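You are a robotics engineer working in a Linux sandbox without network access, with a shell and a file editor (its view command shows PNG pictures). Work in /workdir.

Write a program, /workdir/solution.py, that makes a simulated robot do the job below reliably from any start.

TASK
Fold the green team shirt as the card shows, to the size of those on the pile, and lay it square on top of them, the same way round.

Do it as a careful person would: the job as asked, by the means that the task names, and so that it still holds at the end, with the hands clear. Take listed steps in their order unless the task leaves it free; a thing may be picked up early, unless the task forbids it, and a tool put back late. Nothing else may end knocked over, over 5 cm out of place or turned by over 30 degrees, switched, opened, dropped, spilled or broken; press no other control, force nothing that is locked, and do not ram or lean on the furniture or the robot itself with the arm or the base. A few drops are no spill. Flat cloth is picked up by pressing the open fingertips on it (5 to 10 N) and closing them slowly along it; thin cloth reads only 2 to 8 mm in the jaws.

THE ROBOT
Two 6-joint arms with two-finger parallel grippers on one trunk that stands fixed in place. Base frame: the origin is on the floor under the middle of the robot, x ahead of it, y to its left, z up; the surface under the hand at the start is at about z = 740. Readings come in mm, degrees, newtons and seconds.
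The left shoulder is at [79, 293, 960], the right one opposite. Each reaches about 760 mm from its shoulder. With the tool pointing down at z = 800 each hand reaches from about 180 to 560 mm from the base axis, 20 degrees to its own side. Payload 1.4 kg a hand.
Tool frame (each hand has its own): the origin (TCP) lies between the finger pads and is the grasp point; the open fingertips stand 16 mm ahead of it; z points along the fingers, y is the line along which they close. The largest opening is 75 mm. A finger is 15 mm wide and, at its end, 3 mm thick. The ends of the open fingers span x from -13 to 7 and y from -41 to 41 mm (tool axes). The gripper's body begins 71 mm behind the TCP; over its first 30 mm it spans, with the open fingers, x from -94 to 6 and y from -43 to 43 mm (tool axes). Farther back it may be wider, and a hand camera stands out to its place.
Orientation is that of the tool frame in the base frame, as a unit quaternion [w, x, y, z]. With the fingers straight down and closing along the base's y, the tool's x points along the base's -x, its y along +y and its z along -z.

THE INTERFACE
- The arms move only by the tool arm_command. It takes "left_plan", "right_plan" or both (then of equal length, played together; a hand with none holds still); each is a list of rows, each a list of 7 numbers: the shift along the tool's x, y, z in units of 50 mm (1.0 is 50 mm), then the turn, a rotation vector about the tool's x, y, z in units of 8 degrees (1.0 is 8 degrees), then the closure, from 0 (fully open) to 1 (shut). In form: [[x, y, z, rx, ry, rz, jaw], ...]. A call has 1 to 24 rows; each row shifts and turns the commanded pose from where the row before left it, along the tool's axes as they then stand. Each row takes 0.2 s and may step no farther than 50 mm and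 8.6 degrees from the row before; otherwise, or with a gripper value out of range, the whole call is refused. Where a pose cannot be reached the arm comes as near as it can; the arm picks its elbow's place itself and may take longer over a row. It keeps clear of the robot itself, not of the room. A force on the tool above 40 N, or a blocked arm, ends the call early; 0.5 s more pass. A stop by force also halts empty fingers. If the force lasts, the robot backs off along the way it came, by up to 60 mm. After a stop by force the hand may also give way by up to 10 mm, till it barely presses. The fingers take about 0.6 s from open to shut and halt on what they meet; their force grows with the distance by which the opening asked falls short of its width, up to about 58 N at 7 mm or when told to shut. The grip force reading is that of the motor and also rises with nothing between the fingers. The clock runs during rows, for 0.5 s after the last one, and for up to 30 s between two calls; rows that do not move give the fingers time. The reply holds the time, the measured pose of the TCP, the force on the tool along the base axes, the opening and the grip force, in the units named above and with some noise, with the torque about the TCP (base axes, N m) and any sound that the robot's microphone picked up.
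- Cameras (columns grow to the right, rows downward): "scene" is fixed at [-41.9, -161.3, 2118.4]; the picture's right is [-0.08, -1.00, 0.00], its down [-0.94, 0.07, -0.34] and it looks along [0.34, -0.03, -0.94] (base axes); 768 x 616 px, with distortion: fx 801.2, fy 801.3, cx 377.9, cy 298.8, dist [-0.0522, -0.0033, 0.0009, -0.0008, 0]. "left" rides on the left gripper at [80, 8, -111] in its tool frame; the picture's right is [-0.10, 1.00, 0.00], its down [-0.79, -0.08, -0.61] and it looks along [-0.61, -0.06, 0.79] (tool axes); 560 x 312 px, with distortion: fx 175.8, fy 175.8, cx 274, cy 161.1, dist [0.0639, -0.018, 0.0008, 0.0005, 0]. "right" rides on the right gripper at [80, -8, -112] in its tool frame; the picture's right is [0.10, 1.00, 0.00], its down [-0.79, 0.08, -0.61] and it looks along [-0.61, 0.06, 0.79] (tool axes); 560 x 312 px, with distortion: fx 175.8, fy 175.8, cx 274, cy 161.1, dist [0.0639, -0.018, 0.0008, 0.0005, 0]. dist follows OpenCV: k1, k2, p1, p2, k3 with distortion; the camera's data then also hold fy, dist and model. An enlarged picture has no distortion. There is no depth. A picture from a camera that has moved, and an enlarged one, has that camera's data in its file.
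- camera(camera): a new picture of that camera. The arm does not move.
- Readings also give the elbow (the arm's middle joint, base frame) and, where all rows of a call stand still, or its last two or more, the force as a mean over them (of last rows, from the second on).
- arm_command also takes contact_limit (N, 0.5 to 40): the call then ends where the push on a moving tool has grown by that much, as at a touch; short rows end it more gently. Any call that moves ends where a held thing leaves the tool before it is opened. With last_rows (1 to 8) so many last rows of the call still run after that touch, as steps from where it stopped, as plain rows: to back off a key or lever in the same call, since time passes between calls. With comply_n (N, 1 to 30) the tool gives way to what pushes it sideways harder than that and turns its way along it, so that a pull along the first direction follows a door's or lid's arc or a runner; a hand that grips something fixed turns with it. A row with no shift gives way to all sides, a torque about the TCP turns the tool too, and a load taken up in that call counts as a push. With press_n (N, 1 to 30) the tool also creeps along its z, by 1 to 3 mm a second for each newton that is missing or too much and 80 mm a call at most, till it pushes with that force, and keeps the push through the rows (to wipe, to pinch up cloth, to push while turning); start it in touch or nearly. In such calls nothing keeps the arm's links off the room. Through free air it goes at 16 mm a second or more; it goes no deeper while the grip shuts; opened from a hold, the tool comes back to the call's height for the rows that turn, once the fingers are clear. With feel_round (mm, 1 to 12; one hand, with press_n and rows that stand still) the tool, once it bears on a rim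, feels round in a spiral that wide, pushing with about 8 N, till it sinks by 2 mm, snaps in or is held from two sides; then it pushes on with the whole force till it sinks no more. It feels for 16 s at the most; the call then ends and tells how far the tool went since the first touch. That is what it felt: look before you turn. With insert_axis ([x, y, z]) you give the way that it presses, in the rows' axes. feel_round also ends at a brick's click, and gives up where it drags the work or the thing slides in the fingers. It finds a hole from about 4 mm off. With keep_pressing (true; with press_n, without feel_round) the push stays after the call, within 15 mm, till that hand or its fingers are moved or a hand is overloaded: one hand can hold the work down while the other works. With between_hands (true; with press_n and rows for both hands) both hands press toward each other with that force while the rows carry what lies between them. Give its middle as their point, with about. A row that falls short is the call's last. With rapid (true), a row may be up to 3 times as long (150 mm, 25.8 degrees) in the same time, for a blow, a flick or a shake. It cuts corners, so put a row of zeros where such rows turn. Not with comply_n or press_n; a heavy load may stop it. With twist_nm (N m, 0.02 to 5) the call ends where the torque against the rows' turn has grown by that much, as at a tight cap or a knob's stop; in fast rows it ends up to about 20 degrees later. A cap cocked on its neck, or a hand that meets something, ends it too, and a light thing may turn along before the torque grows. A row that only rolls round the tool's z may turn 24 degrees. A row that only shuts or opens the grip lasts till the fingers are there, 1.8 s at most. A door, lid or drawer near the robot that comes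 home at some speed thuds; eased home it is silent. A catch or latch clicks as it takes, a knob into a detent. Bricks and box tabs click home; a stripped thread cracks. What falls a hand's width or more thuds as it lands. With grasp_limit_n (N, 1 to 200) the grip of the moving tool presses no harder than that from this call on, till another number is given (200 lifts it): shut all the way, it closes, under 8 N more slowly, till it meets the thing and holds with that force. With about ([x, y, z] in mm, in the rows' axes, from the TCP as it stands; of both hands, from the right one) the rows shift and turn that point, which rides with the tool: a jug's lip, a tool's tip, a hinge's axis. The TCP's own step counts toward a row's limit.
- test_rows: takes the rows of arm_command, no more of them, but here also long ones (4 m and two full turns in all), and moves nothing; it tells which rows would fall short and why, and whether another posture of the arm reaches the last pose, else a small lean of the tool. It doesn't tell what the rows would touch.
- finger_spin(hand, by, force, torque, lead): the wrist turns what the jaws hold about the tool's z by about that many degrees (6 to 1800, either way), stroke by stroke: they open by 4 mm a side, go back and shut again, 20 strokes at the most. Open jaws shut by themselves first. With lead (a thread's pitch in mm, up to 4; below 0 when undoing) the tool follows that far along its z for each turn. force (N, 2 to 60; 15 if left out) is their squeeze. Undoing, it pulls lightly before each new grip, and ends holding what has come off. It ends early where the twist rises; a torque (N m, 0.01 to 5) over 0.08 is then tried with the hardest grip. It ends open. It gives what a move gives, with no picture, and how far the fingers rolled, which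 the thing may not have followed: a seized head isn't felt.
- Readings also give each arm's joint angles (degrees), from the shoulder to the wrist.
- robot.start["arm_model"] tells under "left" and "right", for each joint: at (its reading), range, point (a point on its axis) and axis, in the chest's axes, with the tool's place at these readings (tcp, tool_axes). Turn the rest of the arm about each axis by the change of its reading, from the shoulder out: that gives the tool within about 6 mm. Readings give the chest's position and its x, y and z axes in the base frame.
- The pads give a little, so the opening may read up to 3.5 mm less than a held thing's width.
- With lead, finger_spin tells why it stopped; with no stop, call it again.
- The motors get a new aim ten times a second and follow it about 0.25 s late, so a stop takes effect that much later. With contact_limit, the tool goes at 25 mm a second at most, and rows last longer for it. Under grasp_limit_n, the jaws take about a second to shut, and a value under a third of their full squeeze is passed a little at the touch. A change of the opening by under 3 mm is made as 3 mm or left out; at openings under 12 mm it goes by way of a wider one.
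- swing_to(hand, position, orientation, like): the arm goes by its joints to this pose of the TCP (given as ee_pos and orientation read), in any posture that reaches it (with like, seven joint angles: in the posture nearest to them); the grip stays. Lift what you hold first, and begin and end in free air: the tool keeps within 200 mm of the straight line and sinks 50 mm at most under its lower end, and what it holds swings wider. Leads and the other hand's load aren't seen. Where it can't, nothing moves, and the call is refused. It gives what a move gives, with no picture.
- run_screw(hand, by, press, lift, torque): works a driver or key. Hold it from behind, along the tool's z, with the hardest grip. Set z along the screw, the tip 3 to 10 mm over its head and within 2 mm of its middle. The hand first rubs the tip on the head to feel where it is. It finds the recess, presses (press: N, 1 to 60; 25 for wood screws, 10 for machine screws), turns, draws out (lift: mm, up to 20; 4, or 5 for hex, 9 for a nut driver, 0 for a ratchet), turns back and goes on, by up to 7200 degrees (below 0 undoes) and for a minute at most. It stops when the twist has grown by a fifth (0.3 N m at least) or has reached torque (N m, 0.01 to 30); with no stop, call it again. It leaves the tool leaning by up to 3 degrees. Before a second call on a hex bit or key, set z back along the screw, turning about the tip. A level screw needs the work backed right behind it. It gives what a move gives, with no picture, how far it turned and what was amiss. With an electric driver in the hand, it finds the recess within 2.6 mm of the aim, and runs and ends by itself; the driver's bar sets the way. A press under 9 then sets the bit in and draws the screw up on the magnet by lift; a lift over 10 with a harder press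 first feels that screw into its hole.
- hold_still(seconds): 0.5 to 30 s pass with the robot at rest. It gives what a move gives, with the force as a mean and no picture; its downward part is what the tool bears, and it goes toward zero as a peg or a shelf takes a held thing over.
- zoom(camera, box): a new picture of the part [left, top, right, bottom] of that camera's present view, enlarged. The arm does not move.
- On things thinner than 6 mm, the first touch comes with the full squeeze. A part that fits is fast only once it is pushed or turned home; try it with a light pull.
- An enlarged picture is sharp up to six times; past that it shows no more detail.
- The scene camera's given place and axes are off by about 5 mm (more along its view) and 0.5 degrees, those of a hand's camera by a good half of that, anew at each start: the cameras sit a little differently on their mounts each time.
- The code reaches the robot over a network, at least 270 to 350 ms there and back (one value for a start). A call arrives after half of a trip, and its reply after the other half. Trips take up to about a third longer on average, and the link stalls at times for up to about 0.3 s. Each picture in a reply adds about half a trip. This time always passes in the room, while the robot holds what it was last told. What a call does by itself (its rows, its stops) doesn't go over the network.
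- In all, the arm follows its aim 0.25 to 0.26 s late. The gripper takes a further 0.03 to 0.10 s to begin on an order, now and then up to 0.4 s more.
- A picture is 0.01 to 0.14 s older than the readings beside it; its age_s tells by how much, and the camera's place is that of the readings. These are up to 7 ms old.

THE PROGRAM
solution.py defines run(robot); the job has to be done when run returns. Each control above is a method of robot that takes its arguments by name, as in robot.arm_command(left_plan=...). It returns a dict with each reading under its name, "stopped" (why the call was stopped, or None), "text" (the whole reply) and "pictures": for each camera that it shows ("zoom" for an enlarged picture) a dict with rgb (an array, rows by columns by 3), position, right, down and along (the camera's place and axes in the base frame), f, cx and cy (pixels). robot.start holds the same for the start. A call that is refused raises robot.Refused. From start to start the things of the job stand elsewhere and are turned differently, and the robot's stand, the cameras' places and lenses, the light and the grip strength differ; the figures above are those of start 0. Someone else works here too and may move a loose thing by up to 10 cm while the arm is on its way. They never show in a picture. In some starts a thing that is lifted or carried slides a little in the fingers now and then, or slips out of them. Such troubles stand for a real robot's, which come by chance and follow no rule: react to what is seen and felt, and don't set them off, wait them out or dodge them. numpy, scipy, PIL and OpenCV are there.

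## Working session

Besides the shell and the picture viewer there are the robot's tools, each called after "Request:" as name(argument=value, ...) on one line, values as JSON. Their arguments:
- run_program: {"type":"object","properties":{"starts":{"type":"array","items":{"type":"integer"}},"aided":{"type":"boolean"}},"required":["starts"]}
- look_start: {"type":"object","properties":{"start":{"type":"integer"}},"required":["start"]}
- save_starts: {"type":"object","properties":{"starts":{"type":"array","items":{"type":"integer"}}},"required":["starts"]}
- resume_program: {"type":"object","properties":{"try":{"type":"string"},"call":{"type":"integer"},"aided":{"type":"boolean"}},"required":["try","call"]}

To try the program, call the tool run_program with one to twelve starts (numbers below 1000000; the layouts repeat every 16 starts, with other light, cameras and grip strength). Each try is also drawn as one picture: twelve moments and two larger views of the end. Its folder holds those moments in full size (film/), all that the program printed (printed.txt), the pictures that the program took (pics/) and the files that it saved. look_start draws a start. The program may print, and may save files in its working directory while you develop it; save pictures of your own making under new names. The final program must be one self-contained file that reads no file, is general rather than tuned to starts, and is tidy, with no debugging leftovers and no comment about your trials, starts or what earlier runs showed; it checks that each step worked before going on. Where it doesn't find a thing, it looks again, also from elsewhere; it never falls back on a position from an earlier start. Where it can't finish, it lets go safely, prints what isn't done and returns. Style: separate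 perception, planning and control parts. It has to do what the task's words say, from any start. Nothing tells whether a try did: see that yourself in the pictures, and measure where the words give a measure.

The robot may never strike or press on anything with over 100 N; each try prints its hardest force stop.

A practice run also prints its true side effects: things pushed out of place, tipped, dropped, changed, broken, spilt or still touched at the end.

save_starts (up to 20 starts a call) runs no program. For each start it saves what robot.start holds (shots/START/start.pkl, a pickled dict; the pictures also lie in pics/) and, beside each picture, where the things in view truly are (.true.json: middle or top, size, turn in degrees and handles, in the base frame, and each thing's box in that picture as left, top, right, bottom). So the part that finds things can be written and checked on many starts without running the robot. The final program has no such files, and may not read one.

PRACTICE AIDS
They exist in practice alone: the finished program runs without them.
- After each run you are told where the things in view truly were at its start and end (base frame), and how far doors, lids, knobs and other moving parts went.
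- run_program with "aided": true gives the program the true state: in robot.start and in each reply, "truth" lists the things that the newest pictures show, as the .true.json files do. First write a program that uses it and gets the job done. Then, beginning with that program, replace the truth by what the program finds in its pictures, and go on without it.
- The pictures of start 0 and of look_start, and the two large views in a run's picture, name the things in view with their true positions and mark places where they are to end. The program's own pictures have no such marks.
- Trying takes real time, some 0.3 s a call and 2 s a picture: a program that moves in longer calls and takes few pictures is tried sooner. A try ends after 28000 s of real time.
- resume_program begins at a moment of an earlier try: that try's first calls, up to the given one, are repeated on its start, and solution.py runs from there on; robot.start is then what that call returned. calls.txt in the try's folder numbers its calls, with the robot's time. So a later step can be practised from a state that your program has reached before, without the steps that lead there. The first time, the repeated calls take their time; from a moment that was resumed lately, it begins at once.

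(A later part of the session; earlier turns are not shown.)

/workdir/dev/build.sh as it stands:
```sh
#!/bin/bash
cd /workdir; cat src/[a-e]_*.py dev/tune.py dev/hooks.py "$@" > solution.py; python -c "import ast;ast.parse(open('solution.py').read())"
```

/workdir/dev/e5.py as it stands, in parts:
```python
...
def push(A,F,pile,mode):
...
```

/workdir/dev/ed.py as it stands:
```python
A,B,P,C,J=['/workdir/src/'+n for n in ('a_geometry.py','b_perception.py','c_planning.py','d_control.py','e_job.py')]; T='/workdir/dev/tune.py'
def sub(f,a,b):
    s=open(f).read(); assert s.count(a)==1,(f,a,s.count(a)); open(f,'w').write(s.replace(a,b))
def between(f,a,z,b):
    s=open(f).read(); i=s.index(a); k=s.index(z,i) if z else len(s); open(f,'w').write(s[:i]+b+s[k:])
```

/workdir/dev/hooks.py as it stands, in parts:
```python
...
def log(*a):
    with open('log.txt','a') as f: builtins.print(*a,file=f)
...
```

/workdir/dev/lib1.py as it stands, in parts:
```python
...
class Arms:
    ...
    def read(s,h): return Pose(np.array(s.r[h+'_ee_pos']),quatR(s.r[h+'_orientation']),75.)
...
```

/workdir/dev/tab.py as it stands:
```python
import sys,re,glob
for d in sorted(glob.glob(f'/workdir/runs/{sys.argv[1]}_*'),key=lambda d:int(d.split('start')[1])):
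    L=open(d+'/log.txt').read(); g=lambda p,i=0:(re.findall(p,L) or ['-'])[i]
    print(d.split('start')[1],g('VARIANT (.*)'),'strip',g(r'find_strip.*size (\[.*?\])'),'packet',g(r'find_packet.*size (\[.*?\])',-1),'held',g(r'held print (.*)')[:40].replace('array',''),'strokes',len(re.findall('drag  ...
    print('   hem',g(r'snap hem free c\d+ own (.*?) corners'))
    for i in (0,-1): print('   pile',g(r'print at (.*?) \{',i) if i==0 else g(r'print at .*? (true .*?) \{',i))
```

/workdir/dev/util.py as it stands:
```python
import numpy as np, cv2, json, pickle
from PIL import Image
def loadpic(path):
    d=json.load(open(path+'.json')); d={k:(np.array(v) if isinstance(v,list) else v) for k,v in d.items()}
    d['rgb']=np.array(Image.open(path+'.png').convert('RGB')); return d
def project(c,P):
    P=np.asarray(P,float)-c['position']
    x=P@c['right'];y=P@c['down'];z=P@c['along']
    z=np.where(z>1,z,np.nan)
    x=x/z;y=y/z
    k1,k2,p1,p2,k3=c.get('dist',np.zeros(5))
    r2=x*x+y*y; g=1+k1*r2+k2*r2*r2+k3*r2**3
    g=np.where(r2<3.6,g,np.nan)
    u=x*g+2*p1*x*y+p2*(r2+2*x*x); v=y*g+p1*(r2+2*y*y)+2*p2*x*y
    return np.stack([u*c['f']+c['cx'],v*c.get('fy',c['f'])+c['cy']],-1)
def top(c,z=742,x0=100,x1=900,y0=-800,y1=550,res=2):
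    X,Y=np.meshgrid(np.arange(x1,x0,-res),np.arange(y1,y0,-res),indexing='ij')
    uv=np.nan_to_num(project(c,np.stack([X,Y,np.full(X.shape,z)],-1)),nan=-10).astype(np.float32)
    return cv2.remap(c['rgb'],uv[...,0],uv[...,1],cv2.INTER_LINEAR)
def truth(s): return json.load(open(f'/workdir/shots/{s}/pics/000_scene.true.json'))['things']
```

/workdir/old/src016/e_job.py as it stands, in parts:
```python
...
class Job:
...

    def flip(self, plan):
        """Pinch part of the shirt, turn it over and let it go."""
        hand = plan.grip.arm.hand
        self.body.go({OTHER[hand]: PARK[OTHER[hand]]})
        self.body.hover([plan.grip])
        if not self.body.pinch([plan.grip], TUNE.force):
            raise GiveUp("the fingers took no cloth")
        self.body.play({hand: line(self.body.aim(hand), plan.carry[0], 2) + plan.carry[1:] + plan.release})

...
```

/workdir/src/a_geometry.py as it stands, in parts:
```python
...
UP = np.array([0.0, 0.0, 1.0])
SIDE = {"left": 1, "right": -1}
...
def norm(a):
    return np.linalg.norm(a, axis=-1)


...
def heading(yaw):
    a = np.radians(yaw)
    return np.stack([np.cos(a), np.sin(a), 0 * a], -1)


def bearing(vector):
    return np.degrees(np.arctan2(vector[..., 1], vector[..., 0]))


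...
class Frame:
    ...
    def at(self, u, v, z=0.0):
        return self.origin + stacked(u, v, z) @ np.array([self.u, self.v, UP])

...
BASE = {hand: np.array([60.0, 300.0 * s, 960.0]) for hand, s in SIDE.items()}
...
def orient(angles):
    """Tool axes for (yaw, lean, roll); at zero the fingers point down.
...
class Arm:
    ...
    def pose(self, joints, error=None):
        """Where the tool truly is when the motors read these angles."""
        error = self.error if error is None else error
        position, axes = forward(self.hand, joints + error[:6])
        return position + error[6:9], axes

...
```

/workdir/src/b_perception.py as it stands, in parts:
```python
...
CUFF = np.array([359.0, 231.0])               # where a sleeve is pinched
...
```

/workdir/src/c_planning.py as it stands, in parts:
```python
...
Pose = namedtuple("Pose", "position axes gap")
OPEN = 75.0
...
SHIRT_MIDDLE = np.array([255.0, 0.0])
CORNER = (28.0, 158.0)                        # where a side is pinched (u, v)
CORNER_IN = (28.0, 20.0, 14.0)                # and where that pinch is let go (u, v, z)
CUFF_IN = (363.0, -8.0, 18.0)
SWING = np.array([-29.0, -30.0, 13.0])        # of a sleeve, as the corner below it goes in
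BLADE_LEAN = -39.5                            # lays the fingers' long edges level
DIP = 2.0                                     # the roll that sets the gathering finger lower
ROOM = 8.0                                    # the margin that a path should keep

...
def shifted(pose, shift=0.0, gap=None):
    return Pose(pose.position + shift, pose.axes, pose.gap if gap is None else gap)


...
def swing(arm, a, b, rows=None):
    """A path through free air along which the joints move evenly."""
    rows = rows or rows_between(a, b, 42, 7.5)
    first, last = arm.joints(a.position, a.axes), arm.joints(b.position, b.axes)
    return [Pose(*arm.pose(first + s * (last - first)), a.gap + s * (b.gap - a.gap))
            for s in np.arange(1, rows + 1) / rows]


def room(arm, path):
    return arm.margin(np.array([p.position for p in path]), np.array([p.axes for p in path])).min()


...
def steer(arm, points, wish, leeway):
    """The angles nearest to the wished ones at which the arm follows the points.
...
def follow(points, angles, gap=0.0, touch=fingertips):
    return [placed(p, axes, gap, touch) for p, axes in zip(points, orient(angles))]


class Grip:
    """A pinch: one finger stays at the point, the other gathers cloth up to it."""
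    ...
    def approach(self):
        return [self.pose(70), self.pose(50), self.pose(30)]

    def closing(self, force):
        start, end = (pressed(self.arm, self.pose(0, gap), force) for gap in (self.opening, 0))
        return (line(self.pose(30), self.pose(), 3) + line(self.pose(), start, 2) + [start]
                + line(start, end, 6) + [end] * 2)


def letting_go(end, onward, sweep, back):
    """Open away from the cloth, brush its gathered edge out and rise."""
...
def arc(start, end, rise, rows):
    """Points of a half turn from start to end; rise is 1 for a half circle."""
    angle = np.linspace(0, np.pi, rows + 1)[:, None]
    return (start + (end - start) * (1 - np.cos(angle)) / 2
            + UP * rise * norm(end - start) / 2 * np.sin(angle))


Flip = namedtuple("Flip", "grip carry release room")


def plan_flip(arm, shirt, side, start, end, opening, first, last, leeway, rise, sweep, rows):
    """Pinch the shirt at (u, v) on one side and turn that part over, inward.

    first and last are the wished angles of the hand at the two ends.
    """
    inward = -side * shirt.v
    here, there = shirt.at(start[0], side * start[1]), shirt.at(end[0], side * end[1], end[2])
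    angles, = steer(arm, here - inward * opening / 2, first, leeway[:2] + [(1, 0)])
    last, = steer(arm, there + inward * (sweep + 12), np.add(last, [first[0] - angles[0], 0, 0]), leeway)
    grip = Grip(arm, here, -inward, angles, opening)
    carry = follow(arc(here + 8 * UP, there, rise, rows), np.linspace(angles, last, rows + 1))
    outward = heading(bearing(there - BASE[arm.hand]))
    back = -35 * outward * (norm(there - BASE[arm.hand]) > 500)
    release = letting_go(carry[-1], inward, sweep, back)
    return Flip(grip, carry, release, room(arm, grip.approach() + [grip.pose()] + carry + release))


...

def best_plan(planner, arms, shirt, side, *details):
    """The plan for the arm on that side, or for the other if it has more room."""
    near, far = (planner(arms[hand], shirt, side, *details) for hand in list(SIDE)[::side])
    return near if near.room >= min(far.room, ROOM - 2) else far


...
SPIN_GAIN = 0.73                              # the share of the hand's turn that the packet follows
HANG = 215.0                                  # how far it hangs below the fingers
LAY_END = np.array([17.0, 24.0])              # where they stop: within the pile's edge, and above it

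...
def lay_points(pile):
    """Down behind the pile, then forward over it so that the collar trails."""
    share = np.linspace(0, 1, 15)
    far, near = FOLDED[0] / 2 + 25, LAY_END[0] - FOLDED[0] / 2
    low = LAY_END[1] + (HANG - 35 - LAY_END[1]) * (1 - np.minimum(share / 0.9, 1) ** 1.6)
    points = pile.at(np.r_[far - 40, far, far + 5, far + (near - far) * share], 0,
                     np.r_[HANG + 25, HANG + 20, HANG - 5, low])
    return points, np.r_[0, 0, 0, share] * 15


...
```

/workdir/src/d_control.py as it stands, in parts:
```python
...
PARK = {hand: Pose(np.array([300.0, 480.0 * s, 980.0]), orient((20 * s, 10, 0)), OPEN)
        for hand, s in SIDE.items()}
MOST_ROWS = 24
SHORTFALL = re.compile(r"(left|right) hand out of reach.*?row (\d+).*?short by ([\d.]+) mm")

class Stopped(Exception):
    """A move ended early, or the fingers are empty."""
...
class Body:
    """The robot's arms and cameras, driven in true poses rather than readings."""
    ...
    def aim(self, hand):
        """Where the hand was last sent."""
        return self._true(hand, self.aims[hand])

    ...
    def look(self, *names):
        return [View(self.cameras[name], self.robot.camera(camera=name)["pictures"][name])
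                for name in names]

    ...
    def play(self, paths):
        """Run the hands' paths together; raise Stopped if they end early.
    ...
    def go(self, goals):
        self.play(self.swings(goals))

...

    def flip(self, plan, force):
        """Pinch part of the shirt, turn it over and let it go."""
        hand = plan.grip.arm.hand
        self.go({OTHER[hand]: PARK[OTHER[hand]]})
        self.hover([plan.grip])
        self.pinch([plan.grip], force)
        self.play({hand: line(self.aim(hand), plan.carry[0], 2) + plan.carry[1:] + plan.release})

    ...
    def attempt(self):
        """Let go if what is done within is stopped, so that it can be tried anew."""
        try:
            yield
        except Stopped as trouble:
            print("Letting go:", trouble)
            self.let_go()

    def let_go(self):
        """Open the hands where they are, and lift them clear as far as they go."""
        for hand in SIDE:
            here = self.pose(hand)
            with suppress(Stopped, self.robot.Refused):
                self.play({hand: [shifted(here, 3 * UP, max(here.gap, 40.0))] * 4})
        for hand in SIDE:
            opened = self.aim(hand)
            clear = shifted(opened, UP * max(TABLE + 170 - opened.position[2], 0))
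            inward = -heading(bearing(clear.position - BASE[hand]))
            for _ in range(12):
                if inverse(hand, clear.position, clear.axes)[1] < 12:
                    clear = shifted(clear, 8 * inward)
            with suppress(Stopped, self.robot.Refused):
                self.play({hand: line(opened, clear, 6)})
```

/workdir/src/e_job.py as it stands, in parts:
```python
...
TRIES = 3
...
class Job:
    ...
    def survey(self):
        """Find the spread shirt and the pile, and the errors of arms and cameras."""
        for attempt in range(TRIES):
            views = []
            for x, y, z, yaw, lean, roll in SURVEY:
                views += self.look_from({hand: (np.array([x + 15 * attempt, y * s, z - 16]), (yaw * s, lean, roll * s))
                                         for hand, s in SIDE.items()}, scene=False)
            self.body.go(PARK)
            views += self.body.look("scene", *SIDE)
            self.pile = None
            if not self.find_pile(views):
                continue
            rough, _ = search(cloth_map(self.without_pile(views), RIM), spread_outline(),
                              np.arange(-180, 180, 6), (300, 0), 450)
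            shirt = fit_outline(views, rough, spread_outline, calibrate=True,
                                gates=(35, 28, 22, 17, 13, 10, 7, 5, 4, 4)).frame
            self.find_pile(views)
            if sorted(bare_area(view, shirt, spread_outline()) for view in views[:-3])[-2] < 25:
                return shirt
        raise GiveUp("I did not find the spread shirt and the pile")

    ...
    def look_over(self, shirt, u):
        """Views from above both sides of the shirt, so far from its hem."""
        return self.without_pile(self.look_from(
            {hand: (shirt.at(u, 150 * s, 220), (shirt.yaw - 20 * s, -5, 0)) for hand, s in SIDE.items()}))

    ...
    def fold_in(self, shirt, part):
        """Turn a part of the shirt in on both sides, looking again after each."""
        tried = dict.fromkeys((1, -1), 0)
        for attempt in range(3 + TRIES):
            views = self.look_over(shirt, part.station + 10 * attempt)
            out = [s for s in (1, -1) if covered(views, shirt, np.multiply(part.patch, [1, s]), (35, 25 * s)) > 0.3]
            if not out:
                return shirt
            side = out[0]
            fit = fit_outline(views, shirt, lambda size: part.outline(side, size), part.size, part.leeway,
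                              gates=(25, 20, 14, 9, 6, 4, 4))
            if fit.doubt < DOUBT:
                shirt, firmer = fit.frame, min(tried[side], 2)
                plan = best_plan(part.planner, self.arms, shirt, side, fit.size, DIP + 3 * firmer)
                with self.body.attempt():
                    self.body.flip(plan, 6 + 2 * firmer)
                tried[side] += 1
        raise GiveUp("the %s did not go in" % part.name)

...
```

```bash
cd /workdir; for f in e3 e4 e5 e6; do echo "=== $f"; cut -c1-210 dev/$f.py | grep -nE 'def |VAR|mode|collar|#' | head -16; done; for n in 005 006 007 008 009; do d=$(ls -d runs/${n}_* | head -1); echo "== $d"; head -c 300 $d/printed.txt; grep -h -m1 -iE 'variant|^V ' runs/${n}_*/log.txt 2>/dev/null | cut -c1-150 | head -12; done
```

```text
=== e3
1:def sleeve(A,F,h,side,a=35,g=30,op=50,du=25,bulge=0,hk=0.4,over=5,z1=18,press=12,sweep=35):
8:    def pin(z,o): return at(F.P(u,side*v,z)+out*o/2,R0,jaw(o))
12:    def arc(s):
21:def calib(A,F,k):
33:def run(robot):
=== e4
1:def sleeve(A,F,h,side,a=45,g=26,op=46,du=12,hk=0.4,over=12,z1=18,press=12,sweep=35):
8:    def pin(z,o): return at(F.P(u,side*v,z)+out*o/2,R0,jaw(o))
12:    def arc(s):
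22:def hem(A,F,g=32,op=48,vv=68,lean=25,press=12,xf=272,H=215,hk=1.0,z1=35,sweep=30,uend=472,roll1=0):
25:    def both(f): return {h:f(h) for h in SIDE}
45:def transfer(A,F,pile,g=35,op=50,press=12,over=30,z1=25,hk=1.0,sweep=25):
66:    def arc(s):
76:def run(robot):
=== e5
3:def clamp(A,F,lean,g,op,press=8):
12:def push(A,F,pile,mode):
15:    if mode==0:
22:        A.play({h:travel(h,A.cmd[h],q(0,150),10)+line(q(0,150),q(0,62-12*mode),8)}); show()
23:        A.play({h:line(q(0,62-12*mode),q(80,62-12*mode),12)}); show()
24:        A.play({h:line(q(80,62-12*mode),q(80,62-12*mode,-30),8)}); show()
25:def slide(A,F,dx,dy,dyaw,press,pts):
27:    def P(h,s,z):
35:def run(robot):
=== e6
2:def pinch(A,grips):
4:    def at(h,z,o):
10:def hover(A,grips,z=25,hi=80):
14:def sleeve(A,F,h,side,a=45,g=26,op=46,du=12,hk=0.4,over=7,z1=18,press=12,sweep=35):
24:def hem(A,F,g=32,op=48,inset=24,press=4,xf=262,H=280,z1=32,sweep=30,uend=470,roll1=0):
53:def packet(t,guess):
58:def spin(A,K,goal,turn,press=10):
64:def transfer(A,K,L,W,pile,edge,sg,g=40,op=60,lean=-42,press=6,ex=1.5,roll1=0,sweep=25,z1=18):
94:def run(robot):
97:def job(robot):
== runs/005_start111
left [[3,-160,2],[106,190,2],[419,-42,28],[391,-266,2],[483,5,2]] top 40
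right [[48,-95,19],[96,170,3],[419,-12,21],[427,26,30],[485,12,2]] top 41
== runs/006_start13
left [[2,-179,2],[15,89,12],[394,-55,20],[390,-270,2],[483,5,2]] top 28
right [[15,-86,8],[15,88,12],[393,-54,18],[399,47,16],[482,-1,2]] top 37
hem op 2.4 4.8
lifted [[24,-73,227],[25,76,222],[289,-60,18],[293,42,17],[378,-6,2]] top 241
short/stop at call 23
laid [[305,-75,151],[293,82,125],[290,-6== runs/007_start11
short/stop at call 2
short/stop at call 3
[([393.0, -559.0, 792.0], -62.0), ([399.0, -564.0, 771.0], -61.0), ([401.0, -556.0, 750.0], -64.0)] [-0.1, 0.4, -0.2]
short/stop at call 5
[([391.0, -554.0, 792.0], -64.0), ([397.0, -560.0, 771.0], -62.0), ([400.0, -552.0, 750.0], -65.0)] [7.5, -6.9, 0.3]
== runs/008_start13
op [2.4] left [[2,-181,2],[11,96,12],[379,-47,16],[389,-270,2],[482,3,2]] top 27
op [2.2] right [[12,-94,9],[12,94,12],[378,-29,14],[384,39,27],[482,-2,2]] top 27
short/stop at call 15
short/stop at call 17
op [49.0, 47.8] short/stop at call 18
lifted [[12,-94,9],[12,94,12],[378,-29,14],[384,39,27],== runs/009_start13
op [2.4] op [2.2] lean 19 vv 77 op [2.2, 3.1] lifted [[19,-54,290],[5,83,286],[186,-30,13],[195,38,32],[293,6,2]] top 302
laid [[244,-52,44],[231,90,43],[186,-30,12],[195,43,17],[293,6,2]] top 60
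hem done [[300,-59,11],[287,89,28],[186,-30,12],[195,43,17],[293,6,2]] top 41
packet 241 206 6
packet 24
```

```bash
cd /workdir; python - <<'E'
exec(open('/workdir/dev/ed.py').read())
between(P,'def plan_flip','def best_plan','''def plan_flip(arm, shirt, side, start, end, knack, opening, first, last, leeway, rise, sweep, rows):
    """Pinch the shirt at (u, v) on one side and turn that part over, inward.

    first and last are the wished angles of the hand at the two ends.
    """
    inward = -side * shirt.v
    du, dv = knack.deeper * (SHIRT_MIDDLE - start) / norm(SHIRT_MIDDLE - start)
    here = shirt.at(start[0] + du, side * (start[1] + dv))
    there = shirt.at(end[0] + du, side * (end[1] - dv), end[2])
    opening, first = opening - dv, np.subtract(first, [0, 0, knack.dip * side])
    angles, = steer(arm, here - inward * opening / 2, first, leeway[:2] + [(1, 0)])
    last, = steer(arm, there + inward * (sweep + 12), np.add(last, [first[0] - angles[0], 0, 0]), leeway)
    grip = Grip(arm, here, -inward, angles, opening)
    carry = follow(arc(here + 8 * UP, there, rise, rows), np.linspace(angles, last, rows + 1))
    outward = heading(bearing(there - BASE[arm.hand]))
    back = -35 * outward * (norm(there - BASE[arm.hand]) > 500)
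    release = letting_go(carry[-1], inward, sweep, back)
    return Flip(grip, knack.force, carry, release, room(arm, grip.approach() + [grip.pose()] + carry + release))


def plan_corner(arm, shirt, side, _size=(), knack=KNACKS[0]):
    """Take the shirt's side near the hem and lay it in."""
    return plan_flip(arm, shirt, side, CORNER, CORNER_IN, knack, opening=44,
                     first=(shirt.yaw, -6, 0), last=(shirt.yaw, -6, 20 * side),
                     leeway=[(6, 5), (6, 5), (8, 4)], rise=0.7, sweep=22, rows=10)


def plan_sleeve(arm, shirt, side, swing=SWING, knack=KNACKS[0]):
    """Take a sleeve by its cuff and lay it across, the shirt's side with it."""
    return plan_flip(arm, shirt, side, CUFF + swing[:2], CUFF_IN, knack, opening=46,
                     first=(shirt.yaw + (25 + swing[2]) * side, 8, 0), last=(shirt.yaw - 25 * side, 8, 20 * side),
                     leeway=[(5, 7), (8, 6), (8, 6)], rise=0.4, sweep=35, rows=16)


''')
sub(P,'''Flip = namedtuple("Flip", "grip carry release room")
''','''Flip = namedtuple("Flip", "grip force carry release room")

# Ways to pinch, taken in turn while the fingers come up empty: how much deeper
# in the cloth, the roll that sets the gathering finger lower, and the push.
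Knack = namedtuple("Knack", "deeper dip force")
KNACKS = [Knack(0, 2, 6), Knack(14, -2, 8), Knack(8, 6, 8), Knack(22, 1, 10)]
''')
sub(P,'''DIP = 2.0                                     # the roll that sets the gathering finger lower
''','')
sub(P,'CORNER = (28.0, 158.0)    ','CORNER = (30.0, 158.0)    ')
sub(P,'(28.0, 20.0, 14.0)','(30.0, 26.0, 20.0)')
sub(P,'(363.0, -8.0, 18.0)','(338.0, -8.0, 27.0)')
sub(P,'LAY_END = np.array([17.0, 24.0])','LAY_END = np.array([19.0, 24.0])')
sub(P,'far + (near - far) * share], 0,','far + (near - far) * share], CREEP,')
sub(P,'''HANG = 215.0 ''','''CREEP = 3.0                                   # how far it slips to the right as the pile goes back
HANG = 215.0 ''')
sub(C,'def flip(self, plan, force):','def flip(self, plan):')
sub(C,'self.pinch([plan.grip], force)','self.pinch([plan.grip], plan.force)')
sub(C,'''            here = self.pose(hand)
            with suppress(Stopped, self.robot.Refused):
                self.play({hand: [shifted(here, 3 * UP, max(here.gap, 40.0))] * 4})''','''            eased = shifted(self.pose(hand), 12 * UP, self.aim(hand).gap)
            with suppress(Stopped, self.robot.Refused):
                self.play({hand: [eased] * 2 + [shifted(eased, gap=max(eased.gap, 40.0))] * 4})''')
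sub(J,'''                shirt, firmer = fit.frame, min(tried[side], 2)
                plan = best_plan(part.planner, self.arms, shirt, side, fit.size, DIP + 3 * firmer)
                with self.body.attempt():
                    self.body.flip(plan, 6 + 2 * firmer)
''','''                shirt, knack = fit.frame, KNACKS[tried[side] % len(KNACKS)]
                with self.body.attempt():
                    self.body.flip(best_plan(part.planner, self.arms, shirt, side, fit.size, knack))
''')
sub(J,'for attempt in range(3 + TRIES):\n            views = self.look_over(shirt, part.station + 10 * attempt)','for attempt in range(2 * len(KNACKS)):\n            views = self.look_over(shirt, part.station + 10 * (attempt % 4))')
sub(J,'''            self.body.go(PARK)


def run''','''            self.body.go(REST)


def run''')
sub(C,'''MOST_ROWS = 24
''','''REST = {hand: Pose(np.array([320.0, 100.0 + 160 * s, 980.0]), orient((0, 0, 0)), OPEN)
        for hand, s in SIDE.items()}
MOST_ROWS = 24
''')
E
cat > dev/x2.py <<'E'
PLAN={0:(26,20,-21,-8,27),1:(26,20,-21,-8,27),2:(26,20,-33,-4,27),3:(26,20,-12,-14,27),4:(26,24,-21,-14,33),5:(32,20,-33,-10,27),6:(26,20,-21,-8,33),7:(26,20,-21,-8,27),
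8:(20,24,-33,-4,27),9:(26,20,-21,-8,27),10:(26,20,-45,-2,27),11:(32,24,-21,-14,27),12:(26,20,-21,-8,33),13:(20,20,-33,-10,33),14:(26,20,-12,-14,27),15:(32,20,-33,-4,33)}
_v=PLAN[START%16]; _cu=20. if START==263 else 30.; CORNER=(_cu,158.); CORNER_IN=(_cu,_v[0],_v[1]); CUFF_IN=(359.+_v[2],_v[3],_v[4]); log('VARIANT',_v)
_pinch=Body.pinch
def pinch(s,grips,force):
    grips=list(grips)
    if len(grips)>1: return _pinch(s,grips,force)
    g=grips[0]; h=g.arm.hand; s.look(h); log('  hoverpic c%d'%D.n,h,'point',g.point)
    if START==263 and g.point[0]<400:
        path=g.closing(force); s.play({h:path[:6]}); s.look(h); s.play({h:path[6:9]}); s.look(h); s.play({h:path[9:]}); s.look(h); log('  closed c%d'%D.n)
        if s.opening(h)<.9: raise Stopped('empty')
    else: _pinch(s,grips,force)
Body.pinch=pinch
E
dev/build.sh dev/x2.py; python dev/sim.py 0 1 2 3 4 5 6 7 8 9 10 11 12 14 15 2>&1 | sort | uniq -c; grep -E '====|!!|room=-|Error' /tmp/dry/log.txt | cut -c1-150 | grep -v ====; tail -4 /tmp/dry/log.txt | cut -c1-150
```

```text
     15 The shirt lies folded on the pile.
  c152 t=0.0 rt=3 left n=11 room=12 at=[320. 260. 980.] [-0.  0.  0.] err=[ 0.  0. -0.] F=[-0.3, -0.4, -0.3] op=75.0
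  c152 t=0.0 rt=3 right n=11 room=6 at=[320. -60. 980.] [0. 0. 0.] err=[-0. -0. -0.] F=[-0.8, 0.9, 1.1] op=75.0
do c0-152 cpu 3.2 -> None
  snap end c153
```

Request:
run_program(starts=[263,272,274,275,276,277,278,280,282,283,284,287], aided=true)

```text
start 263: the program ran to its end; ended at 299 s after 166 calls; force stops 0; side effects: none; picture: runs/021_start263/film.png
truly, at the start (base frame, mm): green team shirt middle [459.0, 166.0, 742.0], its own corners (two of the hem, then the upper outer ends) [[170.0, 34.0, 742.0], [237.0, 392.0, 743.0], [634.0, 412.0, 743.0], [533.0, -128.0, 743.0]], the middle of its top edge [679.0, 124.0, 742.0], 100% lying open; folded team shirt middle [320.0, -271.0, 792.0], turned -101.0 degrees; folded team shirt middle [321.0, -286.0, 771.0], turned -100.0 degrees; folded team shirt middle [327.0, -280.0, 750.0], turned -103.0 degrees
truly, at the end (base frame, mm): green team shirt middle [325.0, -259.0, 815.0], its own corners (two of the hem, then the upper outer ends) [[441.0, -216.0, 808.0], [414.0, -330.0, 812.0], [390.0, -248.0, 812.0], [350.0, -314.0, 822.0]], the middle of its top edge [454.0, -298.0, 801.0], 28% lying open; folded team shirt middle [335.0, -263.0, 792.0], turned -101.0 degrees; folded team shirt middle [336.0, -277.0, 771.0], turned -99.0 degrees; folded team shirt middle [343.0, -273.0, 750.0], turned -102.0 degrees
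The shirt lies folded on the pile.

start 272: the program ran to its end; ended at 253 s after 145 calls; force stops 0; side effects: none; picture: runs/021_start272/film.png
truly, at the start (base frame, mm): green team shirt middle [499.0, 65.0, 742.0], its own corners (two of the hem, then the upper outer ends) [[241.0, -119.0, 742.0], [238.0, 246.0, 743.0], [624.0, 341.0, 743.0], [628.0, -208.0, 743.0]], the middle of its top edge [723.0, 67.0, 742.0], 100% lying open; folded team shirt middle [334.0, -324.0, 792.0], turned -103.0 degrees; folded team shirt middle [335.0, -340.0, 771.0], turned -101.0 degrees; folded team shirt middle [342.0, -333.0, 750.0], turned -104.0 degrees
truly, at the end (base frame, mm): green team shirt middle [317.0, -301.0, 815.0], its own corners (two of the hem, then the upper outer ends) [[432.0, -281.0, 808.0], [384.0, -377.0, 805.0], [377.0, -278.0, 818.0], [349.0, -340.0, 821.0]], the middle of its top edge [451.0, -326.0, 804.0], 30% lying open; folded team shirt middle [342.0, -306.0, 792.0], turned -102.0 degrees; folded team shirt middle [343.0, -322.0, 771.0], turned -101.0 degrees; folded team shirt middle [349.0, -315.0, 750.0], turned -104.0 degrees
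The shirt lies folded on the pile.

start 274: the program ran to its end; ended at 311 s after 164 calls; force stops 0; side effects: none; picture: runs/021_start274/film.png
truly, at the start (base frame, mm): green team shirt middle [453.0, -38.0, 742.0], its own corners (two of the hem, then the upper outer ends) [[177.0, -195.0, 742.0], [212.0, 169.0, 743.0], [606.0, 223.0, 743.0], [553.0, -323.0, 743.0]], the middle of its top edge [676.0, -59.0, 742.0], 100% lying open; folded team shirt middle [411.0, -517.0, 792.0], turned -69.0 degrees; folded team shirt middle [417.0, -522.0, 771.0], turned -68.0 degrees; folded team shirt middle [420.0, -512.0, 750.0], turned -70.0 degrees
truly, at the end (base frame, mm): green team shirt middle [404.0, -522.0, 815.0], its own corners (two of the hem, then the upper outer ends) [[502.0, -459.0, 808.0], [481.0, -501.0, 808.0], [452.0, -453.0, 817.0], [472.0, -532.0, 811.0]], the middle of its top edge [540.0, -491.0, 803.0], 29% lying open
Not done: the folded shirt measures 230 by 189 mm

start 275: the program ran to its end; ended at 268 s after 148 calls; force stops 0; side effects: none; picture: runs/021_start275/film.png
truly, at the start (base frame, mm): green team shirt middle [498.0, 71.0, 742.0], its own corners (two of the hem, then the upper outer ends) [[249.0, -127.0, 742.0], [228.0, 238.0, 743.0], [609.0, 352.0, 743.0], [641.0, -196.0, 743.0]], the middle of its top edge [722.0, 83.0, 742.0], 100% lying open; folded team shirt middle [461.0, -420.0, 792.0], turned -102.0 degrees; folded team shirt middle [462.0, -435.0, 771.0], turned -101.0 degrees; folded team shirt middle [468.0, -429.0, 750.0], turned -104.0 degrees
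truly, at the end (base frame, mm): green team shirt middle [464.0, -389.0, 811.0], its own corners (two of the hem, then the upper outer ends) [[586.0, -317.0, 799.0], [525.0, -464.0, 810.0], [510.0, -390.0, 808.0], [592.0, -340.0, 805.0]], the middle of its top edge [590.0, -415.0, 794.0], 33% lying open; folded team shirt middle [458.0, -404.0, 792.0], turned -101.0 degrees; folded team shirt middle [459.0, -418.0, 771.0], turned -100.0 degrees; folded team shirt middle [466.0, -414.0, 750.0], turned -102.0 degrees
The shirt lies folded on the pile.

start 276: the program ran to its end; ended at 327 s after 177 calls; force stops 0; side effects: none; picture: runs/021_start276/film.png
truly, at the start (base frame, mm): green team shirt middle [478.0, 63.0, 742.0], its own corners (two of the hem, then the upper outer ends) [[261.0, -169.0, 742.0], [186.0, 188.0, 743.0], [545.0, 358.0, 743.0], [659.0, -180.0, 743.0]], the middle of its top edge [697.0, 109.0, 742.0], 100% lying open; folded team shirt middle [355.0, -439.0, 792.0], turned -119.0 degrees; folded team shirt middle [354.0, -442.0, 771.0], turned -118.0 degrees; folded team shirt middle [362.0, -440.0, 750.0], turned -121.0 degrees
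truly, at the end (base frame, mm): green team shirt middle [341.0, -409.0, 814.0], its own corners (two of the hem, then the upper outer ends) [[472.0, -396.0, 808.0], [395.0, -487.0, 809.0], [390.0, -423.0, 817.0], [356.0, -467.0, 819.0]], the middle of its top edge [466.0, -471.0, 798.0], 29% lying open; folded team shirt middle [359.0, -399.0, 792.0], turned -115.0 degrees; folded team shirt middle [359.0, -404.0, 771.0], turned -114.0 degrees; folded team shirt middle [367.0, -399.0, 750.0], turned -117.0 degrees
Not done: the folded shirt measures 233 by 190 mm
Not done: a pose was out of reach

start 277: the program ran to its end; ended at 268 s after 147 calls; force stops 0; side effects: none; picture: runs/021_start277/film.png
truly, at the start (base frame, mm): green team shirt middle [455.0, 145.0, 742.0], its own corners (two of the hem, then the upper outer ends) [[210.0, -57.0, 742.0], [182.0, 307.0, 743.0], [560.0, 428.0, 743.0], [603.0, -119.0, 743.0]], the middle of its top edge [678.0, 162.0, 742.0], 100% lying open; folded team shirt middle [323.0, -308.0, 792.0], turned -100.0 degrees; folded team shirt middle [324.0, -322.0, 771.0], turned -99.0 degrees; folded team shirt middle [331.0, -318.0, 750.0], turned -102.0 degrees
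truly, at the end (base frame, mm): green team shirt middle [311.0, -295.0, 814.0], its own corners (two of the hem, then the upper outer ends) [[426.0, -249.0, 807.0], [387.0, -375.0, 807.0], [388.0, -319.0, 807.0], [373.0, -328.0, 810.0]], the middle of its top edge [432.0, -356.0, 804.0], 29% lying open; folded team shirt middle [331.0, -297.0, 792.0], turned -100.0 degrees; folded team shirt middle [332.0, -311.0, 771.0], turned -99.0 degrees; folded team shirt middle [339.0, -308.0, 750.0], turned -101.0 degrees
Not done: the folded shirt measures 230 by 180 mm
Not done: the shirt lies 14 mm and 14 degrees off the pile

start 278: the program ran to its end; ended at 291 s after 161 calls; force stops 0; side effects: none; picture: runs/021_start278/film.png
truly, at the start (base frame, mm): green team shirt middle [483.0, 32.0, 742.0], its own corners (two of the hem, then the upper outer ends) [[206.0, -124.0, 742.0], [243.0, 239.0, 743.0], [637.0, 293.0, 743.0], [582.0, -254.0, 742.0]], the middle of its top edge [706.0, 10.0, 742.0], 100% lying open; folded team shirt middle [406.0, -473.0, 792.0], turned -91.0 degrees; folded team shirt middle [409.0, -480.0, 771.0], turned -90.0 degrees; folded team shirt middle [414.0, -476.0, 750.0], turned -93.0 degrees
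truly, at the end (base frame, mm): green team shirt middle [401.0, -468.0, 815.0], its own corners (two of the hem, then the upper outer ends) [[510.0, -417.0, 809.0], [483.0, -525.0, 807.0], [478.0, -456.0, 814.0], [455.0, -500.0, 813.0]], the middle of its top edge [539.0, -477.0, 797.0], 29% lying open
The shirt lies folded on the pile.

start 280: the program ran to its end; ended at 254 s after 146 calls; force stops 0; side effects: none; picture: runs/021_start280/film.png
truly, at the start (base frame, mm): green team shirt middle [540.0, 71.0, 742.0], its own corners (two of the hem, then the upper outer ends) [[291.0, -126.0, 742.0], [271.0, 238.0, 743.0], [651.0, 352.0, 743.0], [682.0, -196.0, 743.0]], the middle of its top edge [764.0, 83.0, 742.0], 100% lying open; folded team shirt middle [434.0, -356.0, 792.0], turned -112.0 degrees; folded team shirt middle [433.0, -365.0, 771.0], turned -111.0 degrees; folded team shirt middle [441.0, -359.0, 750.0], turned -113.0 degrees
truly, at the end (base frame, mm): green team shirt middle [419.0, -344.0, 813.0], its own corners (two of the hem, then the upper outer ends) [[523.0, -355.0, 810.0], [484.0, -434.0, 811.0], [466.0, -391.0, 812.0], [466.0, -377.0, 809.0]], the middle of its top edge [548.0, -388.0, 793.0], 31% lying open; folded team shirt middle [429.0, -342.0, 792.0], turned -110.0 degrees; folded team shirt middle [429.0, -352.0, 771.0], turned -109.0 degrees; folded team shirt middle [436.0, -346.0, 750.0], turned -112.0 degrees
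The shirt lies folded on the pile.

start 282: the program ran to its end; ended at 274 s after 155 calls; force stops 0; side effects: none; picture: runs/021_start282/film.png
truly, at the start (base frame, mm): green team shirt middle [519.0, 63.0, 742.0], its own corners (two of the hem, then the upper outer ends) [[314.0, -179.0, 742.0], [221.0, 173.0, 743.0], [571.0, 361.0, 743.0], [712.0, -170.0, 743.0]], the middle of its top edge [735.0, 121.0, 742.0], 100% lying open; folded team shirt middle [361.0, -353.0, 792.0], turned -88.0 degrees; folded team shirt middle [368.0, -358.0, 771.0], turned -87.0 degrees; folded team shirt middle [370.0, -354.0, 750.0], turned -90.0 degrees
truly, at the end (base frame, mm): green team shirt middle [343.0, -347.0, 815.0], its own corners (two of the hem, then the upper outer ends) [[454.0, -280.0, 807.0], [432.0, -391.0, 807.0], [396.0, -321.0, 811.0], [376.0, -368.0, 816.0]], the middle of its top edge [481.0, -358.0, 801.0], 29% lying open; folded team shirt middle [357.0, -342.0, 792.0], turned -88.0 degrees; folded team shirt middle [364.0, -347.0, 771.0], turned -87.0 degrees; folded team shirt middle [367.0, -343.0, 750.0], turned -90.0 degrees
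The shirt lies folded on the pile.

start 283: the program ran to its end; ended at 276 s after 155 calls; force stops 0; side effects: none; picture: runs/021_start283/film.png
truly, at the start (base frame, mm): green team shirt middle [460.0, -67.0, 742.0], its own corners (two of the hem, then the upper outer ends) [[199.0, -248.0, 742.0], [201.0, 117.0, 743.0], [588.0, 207.0, 743.0], [585.0, -342.0, 743.0]], the middle of its top edge [684.0, -68.0, 742.0], 100% lying open
truly, at the end (base frame, mm): green team shirt middle [376.0, -555.0, 815.0], its own corners (two of the hem, then the upper outer ends) [[455.0, -457.0, 809.0], [489.0, -562.0, 810.0], [388.0, -511.0, 813.0], [424.0, -581.0, 818.0]], the middle of its top edge [502.0, -493.0, 804.0], 28% lying open
The shirt lies folded on the pile.

start 284: the program ran to its end; ended at 255 s after 142 calls; force stops 0; side effects: none; picture: runs/021_start284/film.png
truly, at the start (base frame, mm): green team shirt middle [532.0, 19.0, 742.0], its own corners (two of the hem, then the upper outer ends) [[275.0, -167.0, 742.0], [270.0, 197.0, 743.0], [655.0, 296.0, 743.0], [663.0, -253.0, 743.0]], the middle of its top edge [756.0, 23.0, 742.0], 100% lying open; folded team shirt middle [331.0, -337.0, 792.0], turned -92.0 degrees; folded team shirt middle [333.0, -344.0, 771.0], turned -91.0 degrees; folded team shirt middle [338.0, -340.0, 750.0], turned -93.0 degrees
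truly, at the end (base frame, mm): green team shirt middle [311.0, -342.0, 812.0], its own corners (two of the hem, then the upper outer ends) [[430.0, -273.0, 810.0], [400.0, -389.0, 812.0], [358.0, -400.0, 814.0], [340.0, -363.0, 816.0]], the middle of its top edge [451.0, -322.0, 803.0], 31% lying open; folded team shirt middle [332.0, -335.0, 792.0], turned -91.0 degrees; folded team shirt middle [335.0, -342.0, 771.0], turned -90.0 degrees; folded team shirt middle [340.0, -338.0, 750.0], turned -93.0 degrees
The shirt lies folded on the pile.

start 287: the program ran to its end; ended at 285 s after 157 calls; force stops 0; side effects: none; picture: runs/021_start287/film.png
truly, at the start (base frame, mm): green team shirt middle [461.0, 25.0, 742.0], its own corners (two of the hem, then the upper outer ends) [[203.0, -160.0, 742.0], [199.0, 205.0, 743.0], [585.0, 301.0, 743.0], [591.0, -248.0, 743.0]], the middle of its top edge [685.0, 27.0, 742.0], 100% lying open; folded team shirt middle [361.0, -452.0, 792.0], turned -79.0 degrees; folded team shirt middle [367.0, -453.0, 771.0], turned -78.0 degrees; folded team shirt middle [372.0, -446.0, 750.0], turned -81.0 degrees
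truly, at the end (base frame, mm): green team shirt middle [344.0, -455.0, 814.0], its own corners (two of the hem, then the upper outer ends) [[447.0, -403.0, 812.0], [454.0, -483.0, 810.0], [388.0, -407.0, 816.0], [376.0, -485.0, 815.0]], the middle of its top edge [474.0, -416.0, 804.0], 29% lying open; folded team shirt middle [363.0, -448.0, 792.0], turned -79.0 degrees; folded team shirt middle [370.0, -449.0, 771.0], turned -77.0 degrees
The shirt lies folded on the pile.
```

```bash
cd /workdir; python dev/tab.py 021; wc -l src/*.py
```

```text
263 (26, 20, -21, -8, 27) strip [174.9 196.6 176.5] packet [229.1 188.4] held - strokes 2
   hem [[114,-11,4],[128,15,5],[-16,-47,7],[2,59,14],[127,-12,2]] top 42
   pile [ 6.2 -1.8] -3.0 true [[-115,-73,33],[92,-119,-4],[117,98,1],[-107,104,26],[124,-8,-3]] top 39 [[95,66,6],[91,-49,9],[53,29,12],[26,-45,24],[124,-8,-3]] top 39
   pile true [[-119,-77,28],[92,-120,-9],[117,92,7],[-114,98,20],[123,-12,-1]] top 36 [[95,66,6],[90,-51,10],[51,25,10],[24,-47,20],[123,-12,-1]] top 36
272 (26, 20, -21, -8, 27) strip [181.1 211.6 188.4] packet [232.6 207.3] held - strokes 2
   hem [[105,-16,4],[116,29,9],[6,-45,10],[17,24,15],[130,-6,2]] top 49
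   pile [-6.2  2.5] 1.3 true [[-113,-97,19],[104,-99,9],[98,110,2],[-124,112,19],[111,15,2]] top 36 [[84,49,6],[57,-50,4],[30,45,26],[16,-24,20],[111,15,2]] top 36
   pile true [[-115,-101,15],[100,-112,6],[92,104,7],[-123,107,27],[111,3,2]] top 38 [[83,43,6],[56,-61,3],[28,35,16],[14,-32,19],[111,3,2]] top 38
274 (26, 20, -33, -4, 27) strip [164.2 195.6 175.5] packet [236.3 190.2] held - strokes 2
   hem [[111,-2,4],[121,26,5],[-14,-51,8],[-13,56,12],[132,3,2]] top 54
   pile [  1.  -16.5] -6.5 true [[-104,97,22],[-119,-86,30],[102,-117,-2],[106,100,1],[120,-23,1]] top 38 [[98,20,5],[63,-12,8],[55,45,15],[42,-37,11],[120,-23,1]] top 38
   pile true [[-102,98,23],[-120,-89,28],[103,-118,-5],[107,98,2],[122,-26,1]] top 35 [[99,18,6],[64,-13,6],[55,43,15],[44,-38,9],[122,-26,1]] top 35
275 (26, 20, -12, -14, 27) strip [176.6 201.3 157.9] packet [234.9 193.9] held - strokes 2
   hem [[97,-8,3],[91,25,6],[-13,-45,12],[18,43,10],[116,-11,2]] top 49
   pile [10.2 17.8] -1.8 true [[-126,-76,22],[112,-99,6],[106,148,-29],[-108,105,8],[132,15,-5]] top 35 [[110,109,-3],[73,-44,12],[46,26,10],[121,88,3],[132,15,-5]] top 35
   pile true [[-122,-84,21],[114,-100,3],[105,147,-27],[-109,102,12],[132,14,-8]] top 34 [[109,110,-3],[77,-46,8],[48,24,6],[119,88,3],[132,14,-8]] top 34
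276 (26, 24, -21, -14, 33) strip [167.  175.7 194.1] packet [237.6 185.6] held - strokes 3
   hem [[110,-6,4],[110,22,8],[-9,-41,11],[7,56,15],[129,-8,2]] top 45
   pile -
   pile -
277 (32, 20, -33, -10, 27) strip [177.1 184.8 145.6] packet [237.2 180.1] held - strokes 2
   hem [[88,-12,5],[94,30,6],[-28,-53,11],[8,38,10],[123,0,2]] top 55
   pile [ -5.5 -13.6] -13.7 true [[-140,-58,24],[109,-97,-2],[104,88,6],[-117,104,17],[108,-37,2]] top 43 [[85,64,5],[67,-61,6],[57,-7,7],[46,-21,11],[108,-37,2]] top 43
   pile true [[-143,-61,24],[111,-100,-5],[100,94,11],[-115,103,22],[110,-41,2]] top 38 [[85,64,5],[69,-67,5],[60,-12,5],[47,-23,8],[110,-41,2]] top 38
278 (26, 20, -21, -8, 33) strip [184.1 202.1 166.5] packet [235.9 195.9] held - strokes 2
   hem [[109,-34,6],[122,23,4],[-1,-48,7],[-6,33,19],[125,-1,2]] top 47
   pile [  8.8 -19. ] -3.2 true [[-118,-86,36],[101,-114,-16],[111,100,6],[-116,84,25],[127,-15,-6]] top 40 [[97,43,7],[73,-64,8],[66,4,13],[44,-39,17],[127,-15,-6]] top 40
   pile true [[-123,-87,26],[117,-100,-10],[111,96,10],[-120,80,24],[128,-16,-5]] top 38 [[97,43,7],[73,-65,5],[66,3,12],[44,-41,11],[128,-16,-5]] top 38
280 (20, 24, -33, -4, 27) strip [159.8 194.4 195.7] packet [238.2 204.2] held - strokes 2
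   hem [[104,-5,4],[111,8,4],[-25,-31,11],[-15,45,16],[125,-3,2]] top 45
   pile [ 9.1 -1. ] -0.8 true [[-120,-92,25],[111,-100,-10],[113,119,-4],[-112,100,15],[127,4,-9]] top 38 [[91,22,9],[83,-64,10],[52,-29,12],[47,-18,6],[127,4,-9]] top 38
   pile true [[-119,-94,25],[109,-104,-11],[116,112,0],[-109,100,18],[128,-3,-9]] top 38 [[93,20,8],[83,-68,9],[52,-33,10],[47,-20,7],[128,-3,-9]] top 38
282 (26, 20, -45, -2, 27) strip [190.3 207.4 167.3] packet [240.4 192.1] held - strokes 2
   hem [[118,-41,8],[114,15,7],[-32,-41,13],[-20,35,12],[135,-18,2]] top 52
   pile [ 4.9 -6.9] -5.3 true [[-112,-93,22],[100,-116,-9],[113,91,8],[-116,95,18],[123,-14,-1]] top 39 [[95,60,5],[72,-45,5],[38,24,9],[18,-22,20],[123,-14,-1]] top 39
   pile true [[-114,92,21],[-113,-97,15],[105,-113,-12],[115,84,6],[123,-20,-1]] top 36 [[99,59,5],[73,-52,5],[40,20,9],[18,-27,14],[123,-20,-1]] top 36
283 (32, 24, -21, -14, 27) strip [186.4 211.9 175. ] packet [233.5 195.9] held - strokes 2
   hem [[120,-34,5],[123,29,4],[7,-47,11],[6,47,18],[132,2,2]] top 49
   pile [ -0.2 -10.2] -2.7 true [[-120,100,29],[-126,-94,15],[112,-87,7],[110,93,5],[118,-2,2]] top 37 [[93,49,8],[76,-57,9],[10,38,13],[8,-43,25],[118,-2,2]] top 37
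   pile true [[-118,92,21],[-124,-105,9],[110,-94,3],[104,93,7],[119,-9,2]] top 36 [[94,45,7],[75,-64,8],[10,29,11],[9,-50,16],[119,-9,2]] top 36
284 (26, 20, -21, -8, 33) strip [175.1 207.5 188.6] packet [230.6 212.8] held - strokes 2
   hem [[113,-19,5],[100,21,4],[-28,3,12],[-20,52,14],[118,-8,2]] top 42
   pile [-1.9  8. ] 2.8 true [[-124,-94,28],[97,-106,-8],[110,102,9],[-123,103,28],[118,16,1]] top 38 [[97,64,8],[70,-53,11],[28,-62,18],[9,-27,17],[118,16,1]] top 38
   pile true [[-124,-94,27],[97,-106,-8],[110,100,9],[-123,103,27],[119,15,1]] top 37 [[97,64,8],[69,-53,10],[27,-65,12],[8,-28,14],[119,15,1]] top 37
287 (32, 20, -33, -4, 33) strip [168.6 201.7 191.2] packet [226.  198.7] held - strokes 2
   hem [[133,-12,6],[136,23,4],[-13,-48,8],[6,62,11],[140,0,2]] top 42
   pile [-5.  -0.1] 2.5 true [[-121,97,15],[-122,-93,35],[105,-105,4],[99,105,3],[115,11,2]] top 39 [[92,29,9],[81,-51,8],[34,37,14],[6,-36,15],[115,11,2]] top 39
   pile true [[-122,94,16],[-122,-97,35],[105,-105,5],[97,104,5],[115,10,2]] top 40 [[91,28,10],[83,-52,8],[32,35,14],[6,-39,13],[115,10,2]] top 40
  204 src/a_geometry.py
  373 src/b_perception.py
  407 src/c_planning.py
  186 src/d_control.py
  309 src/e_job.py
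 1479 total
```

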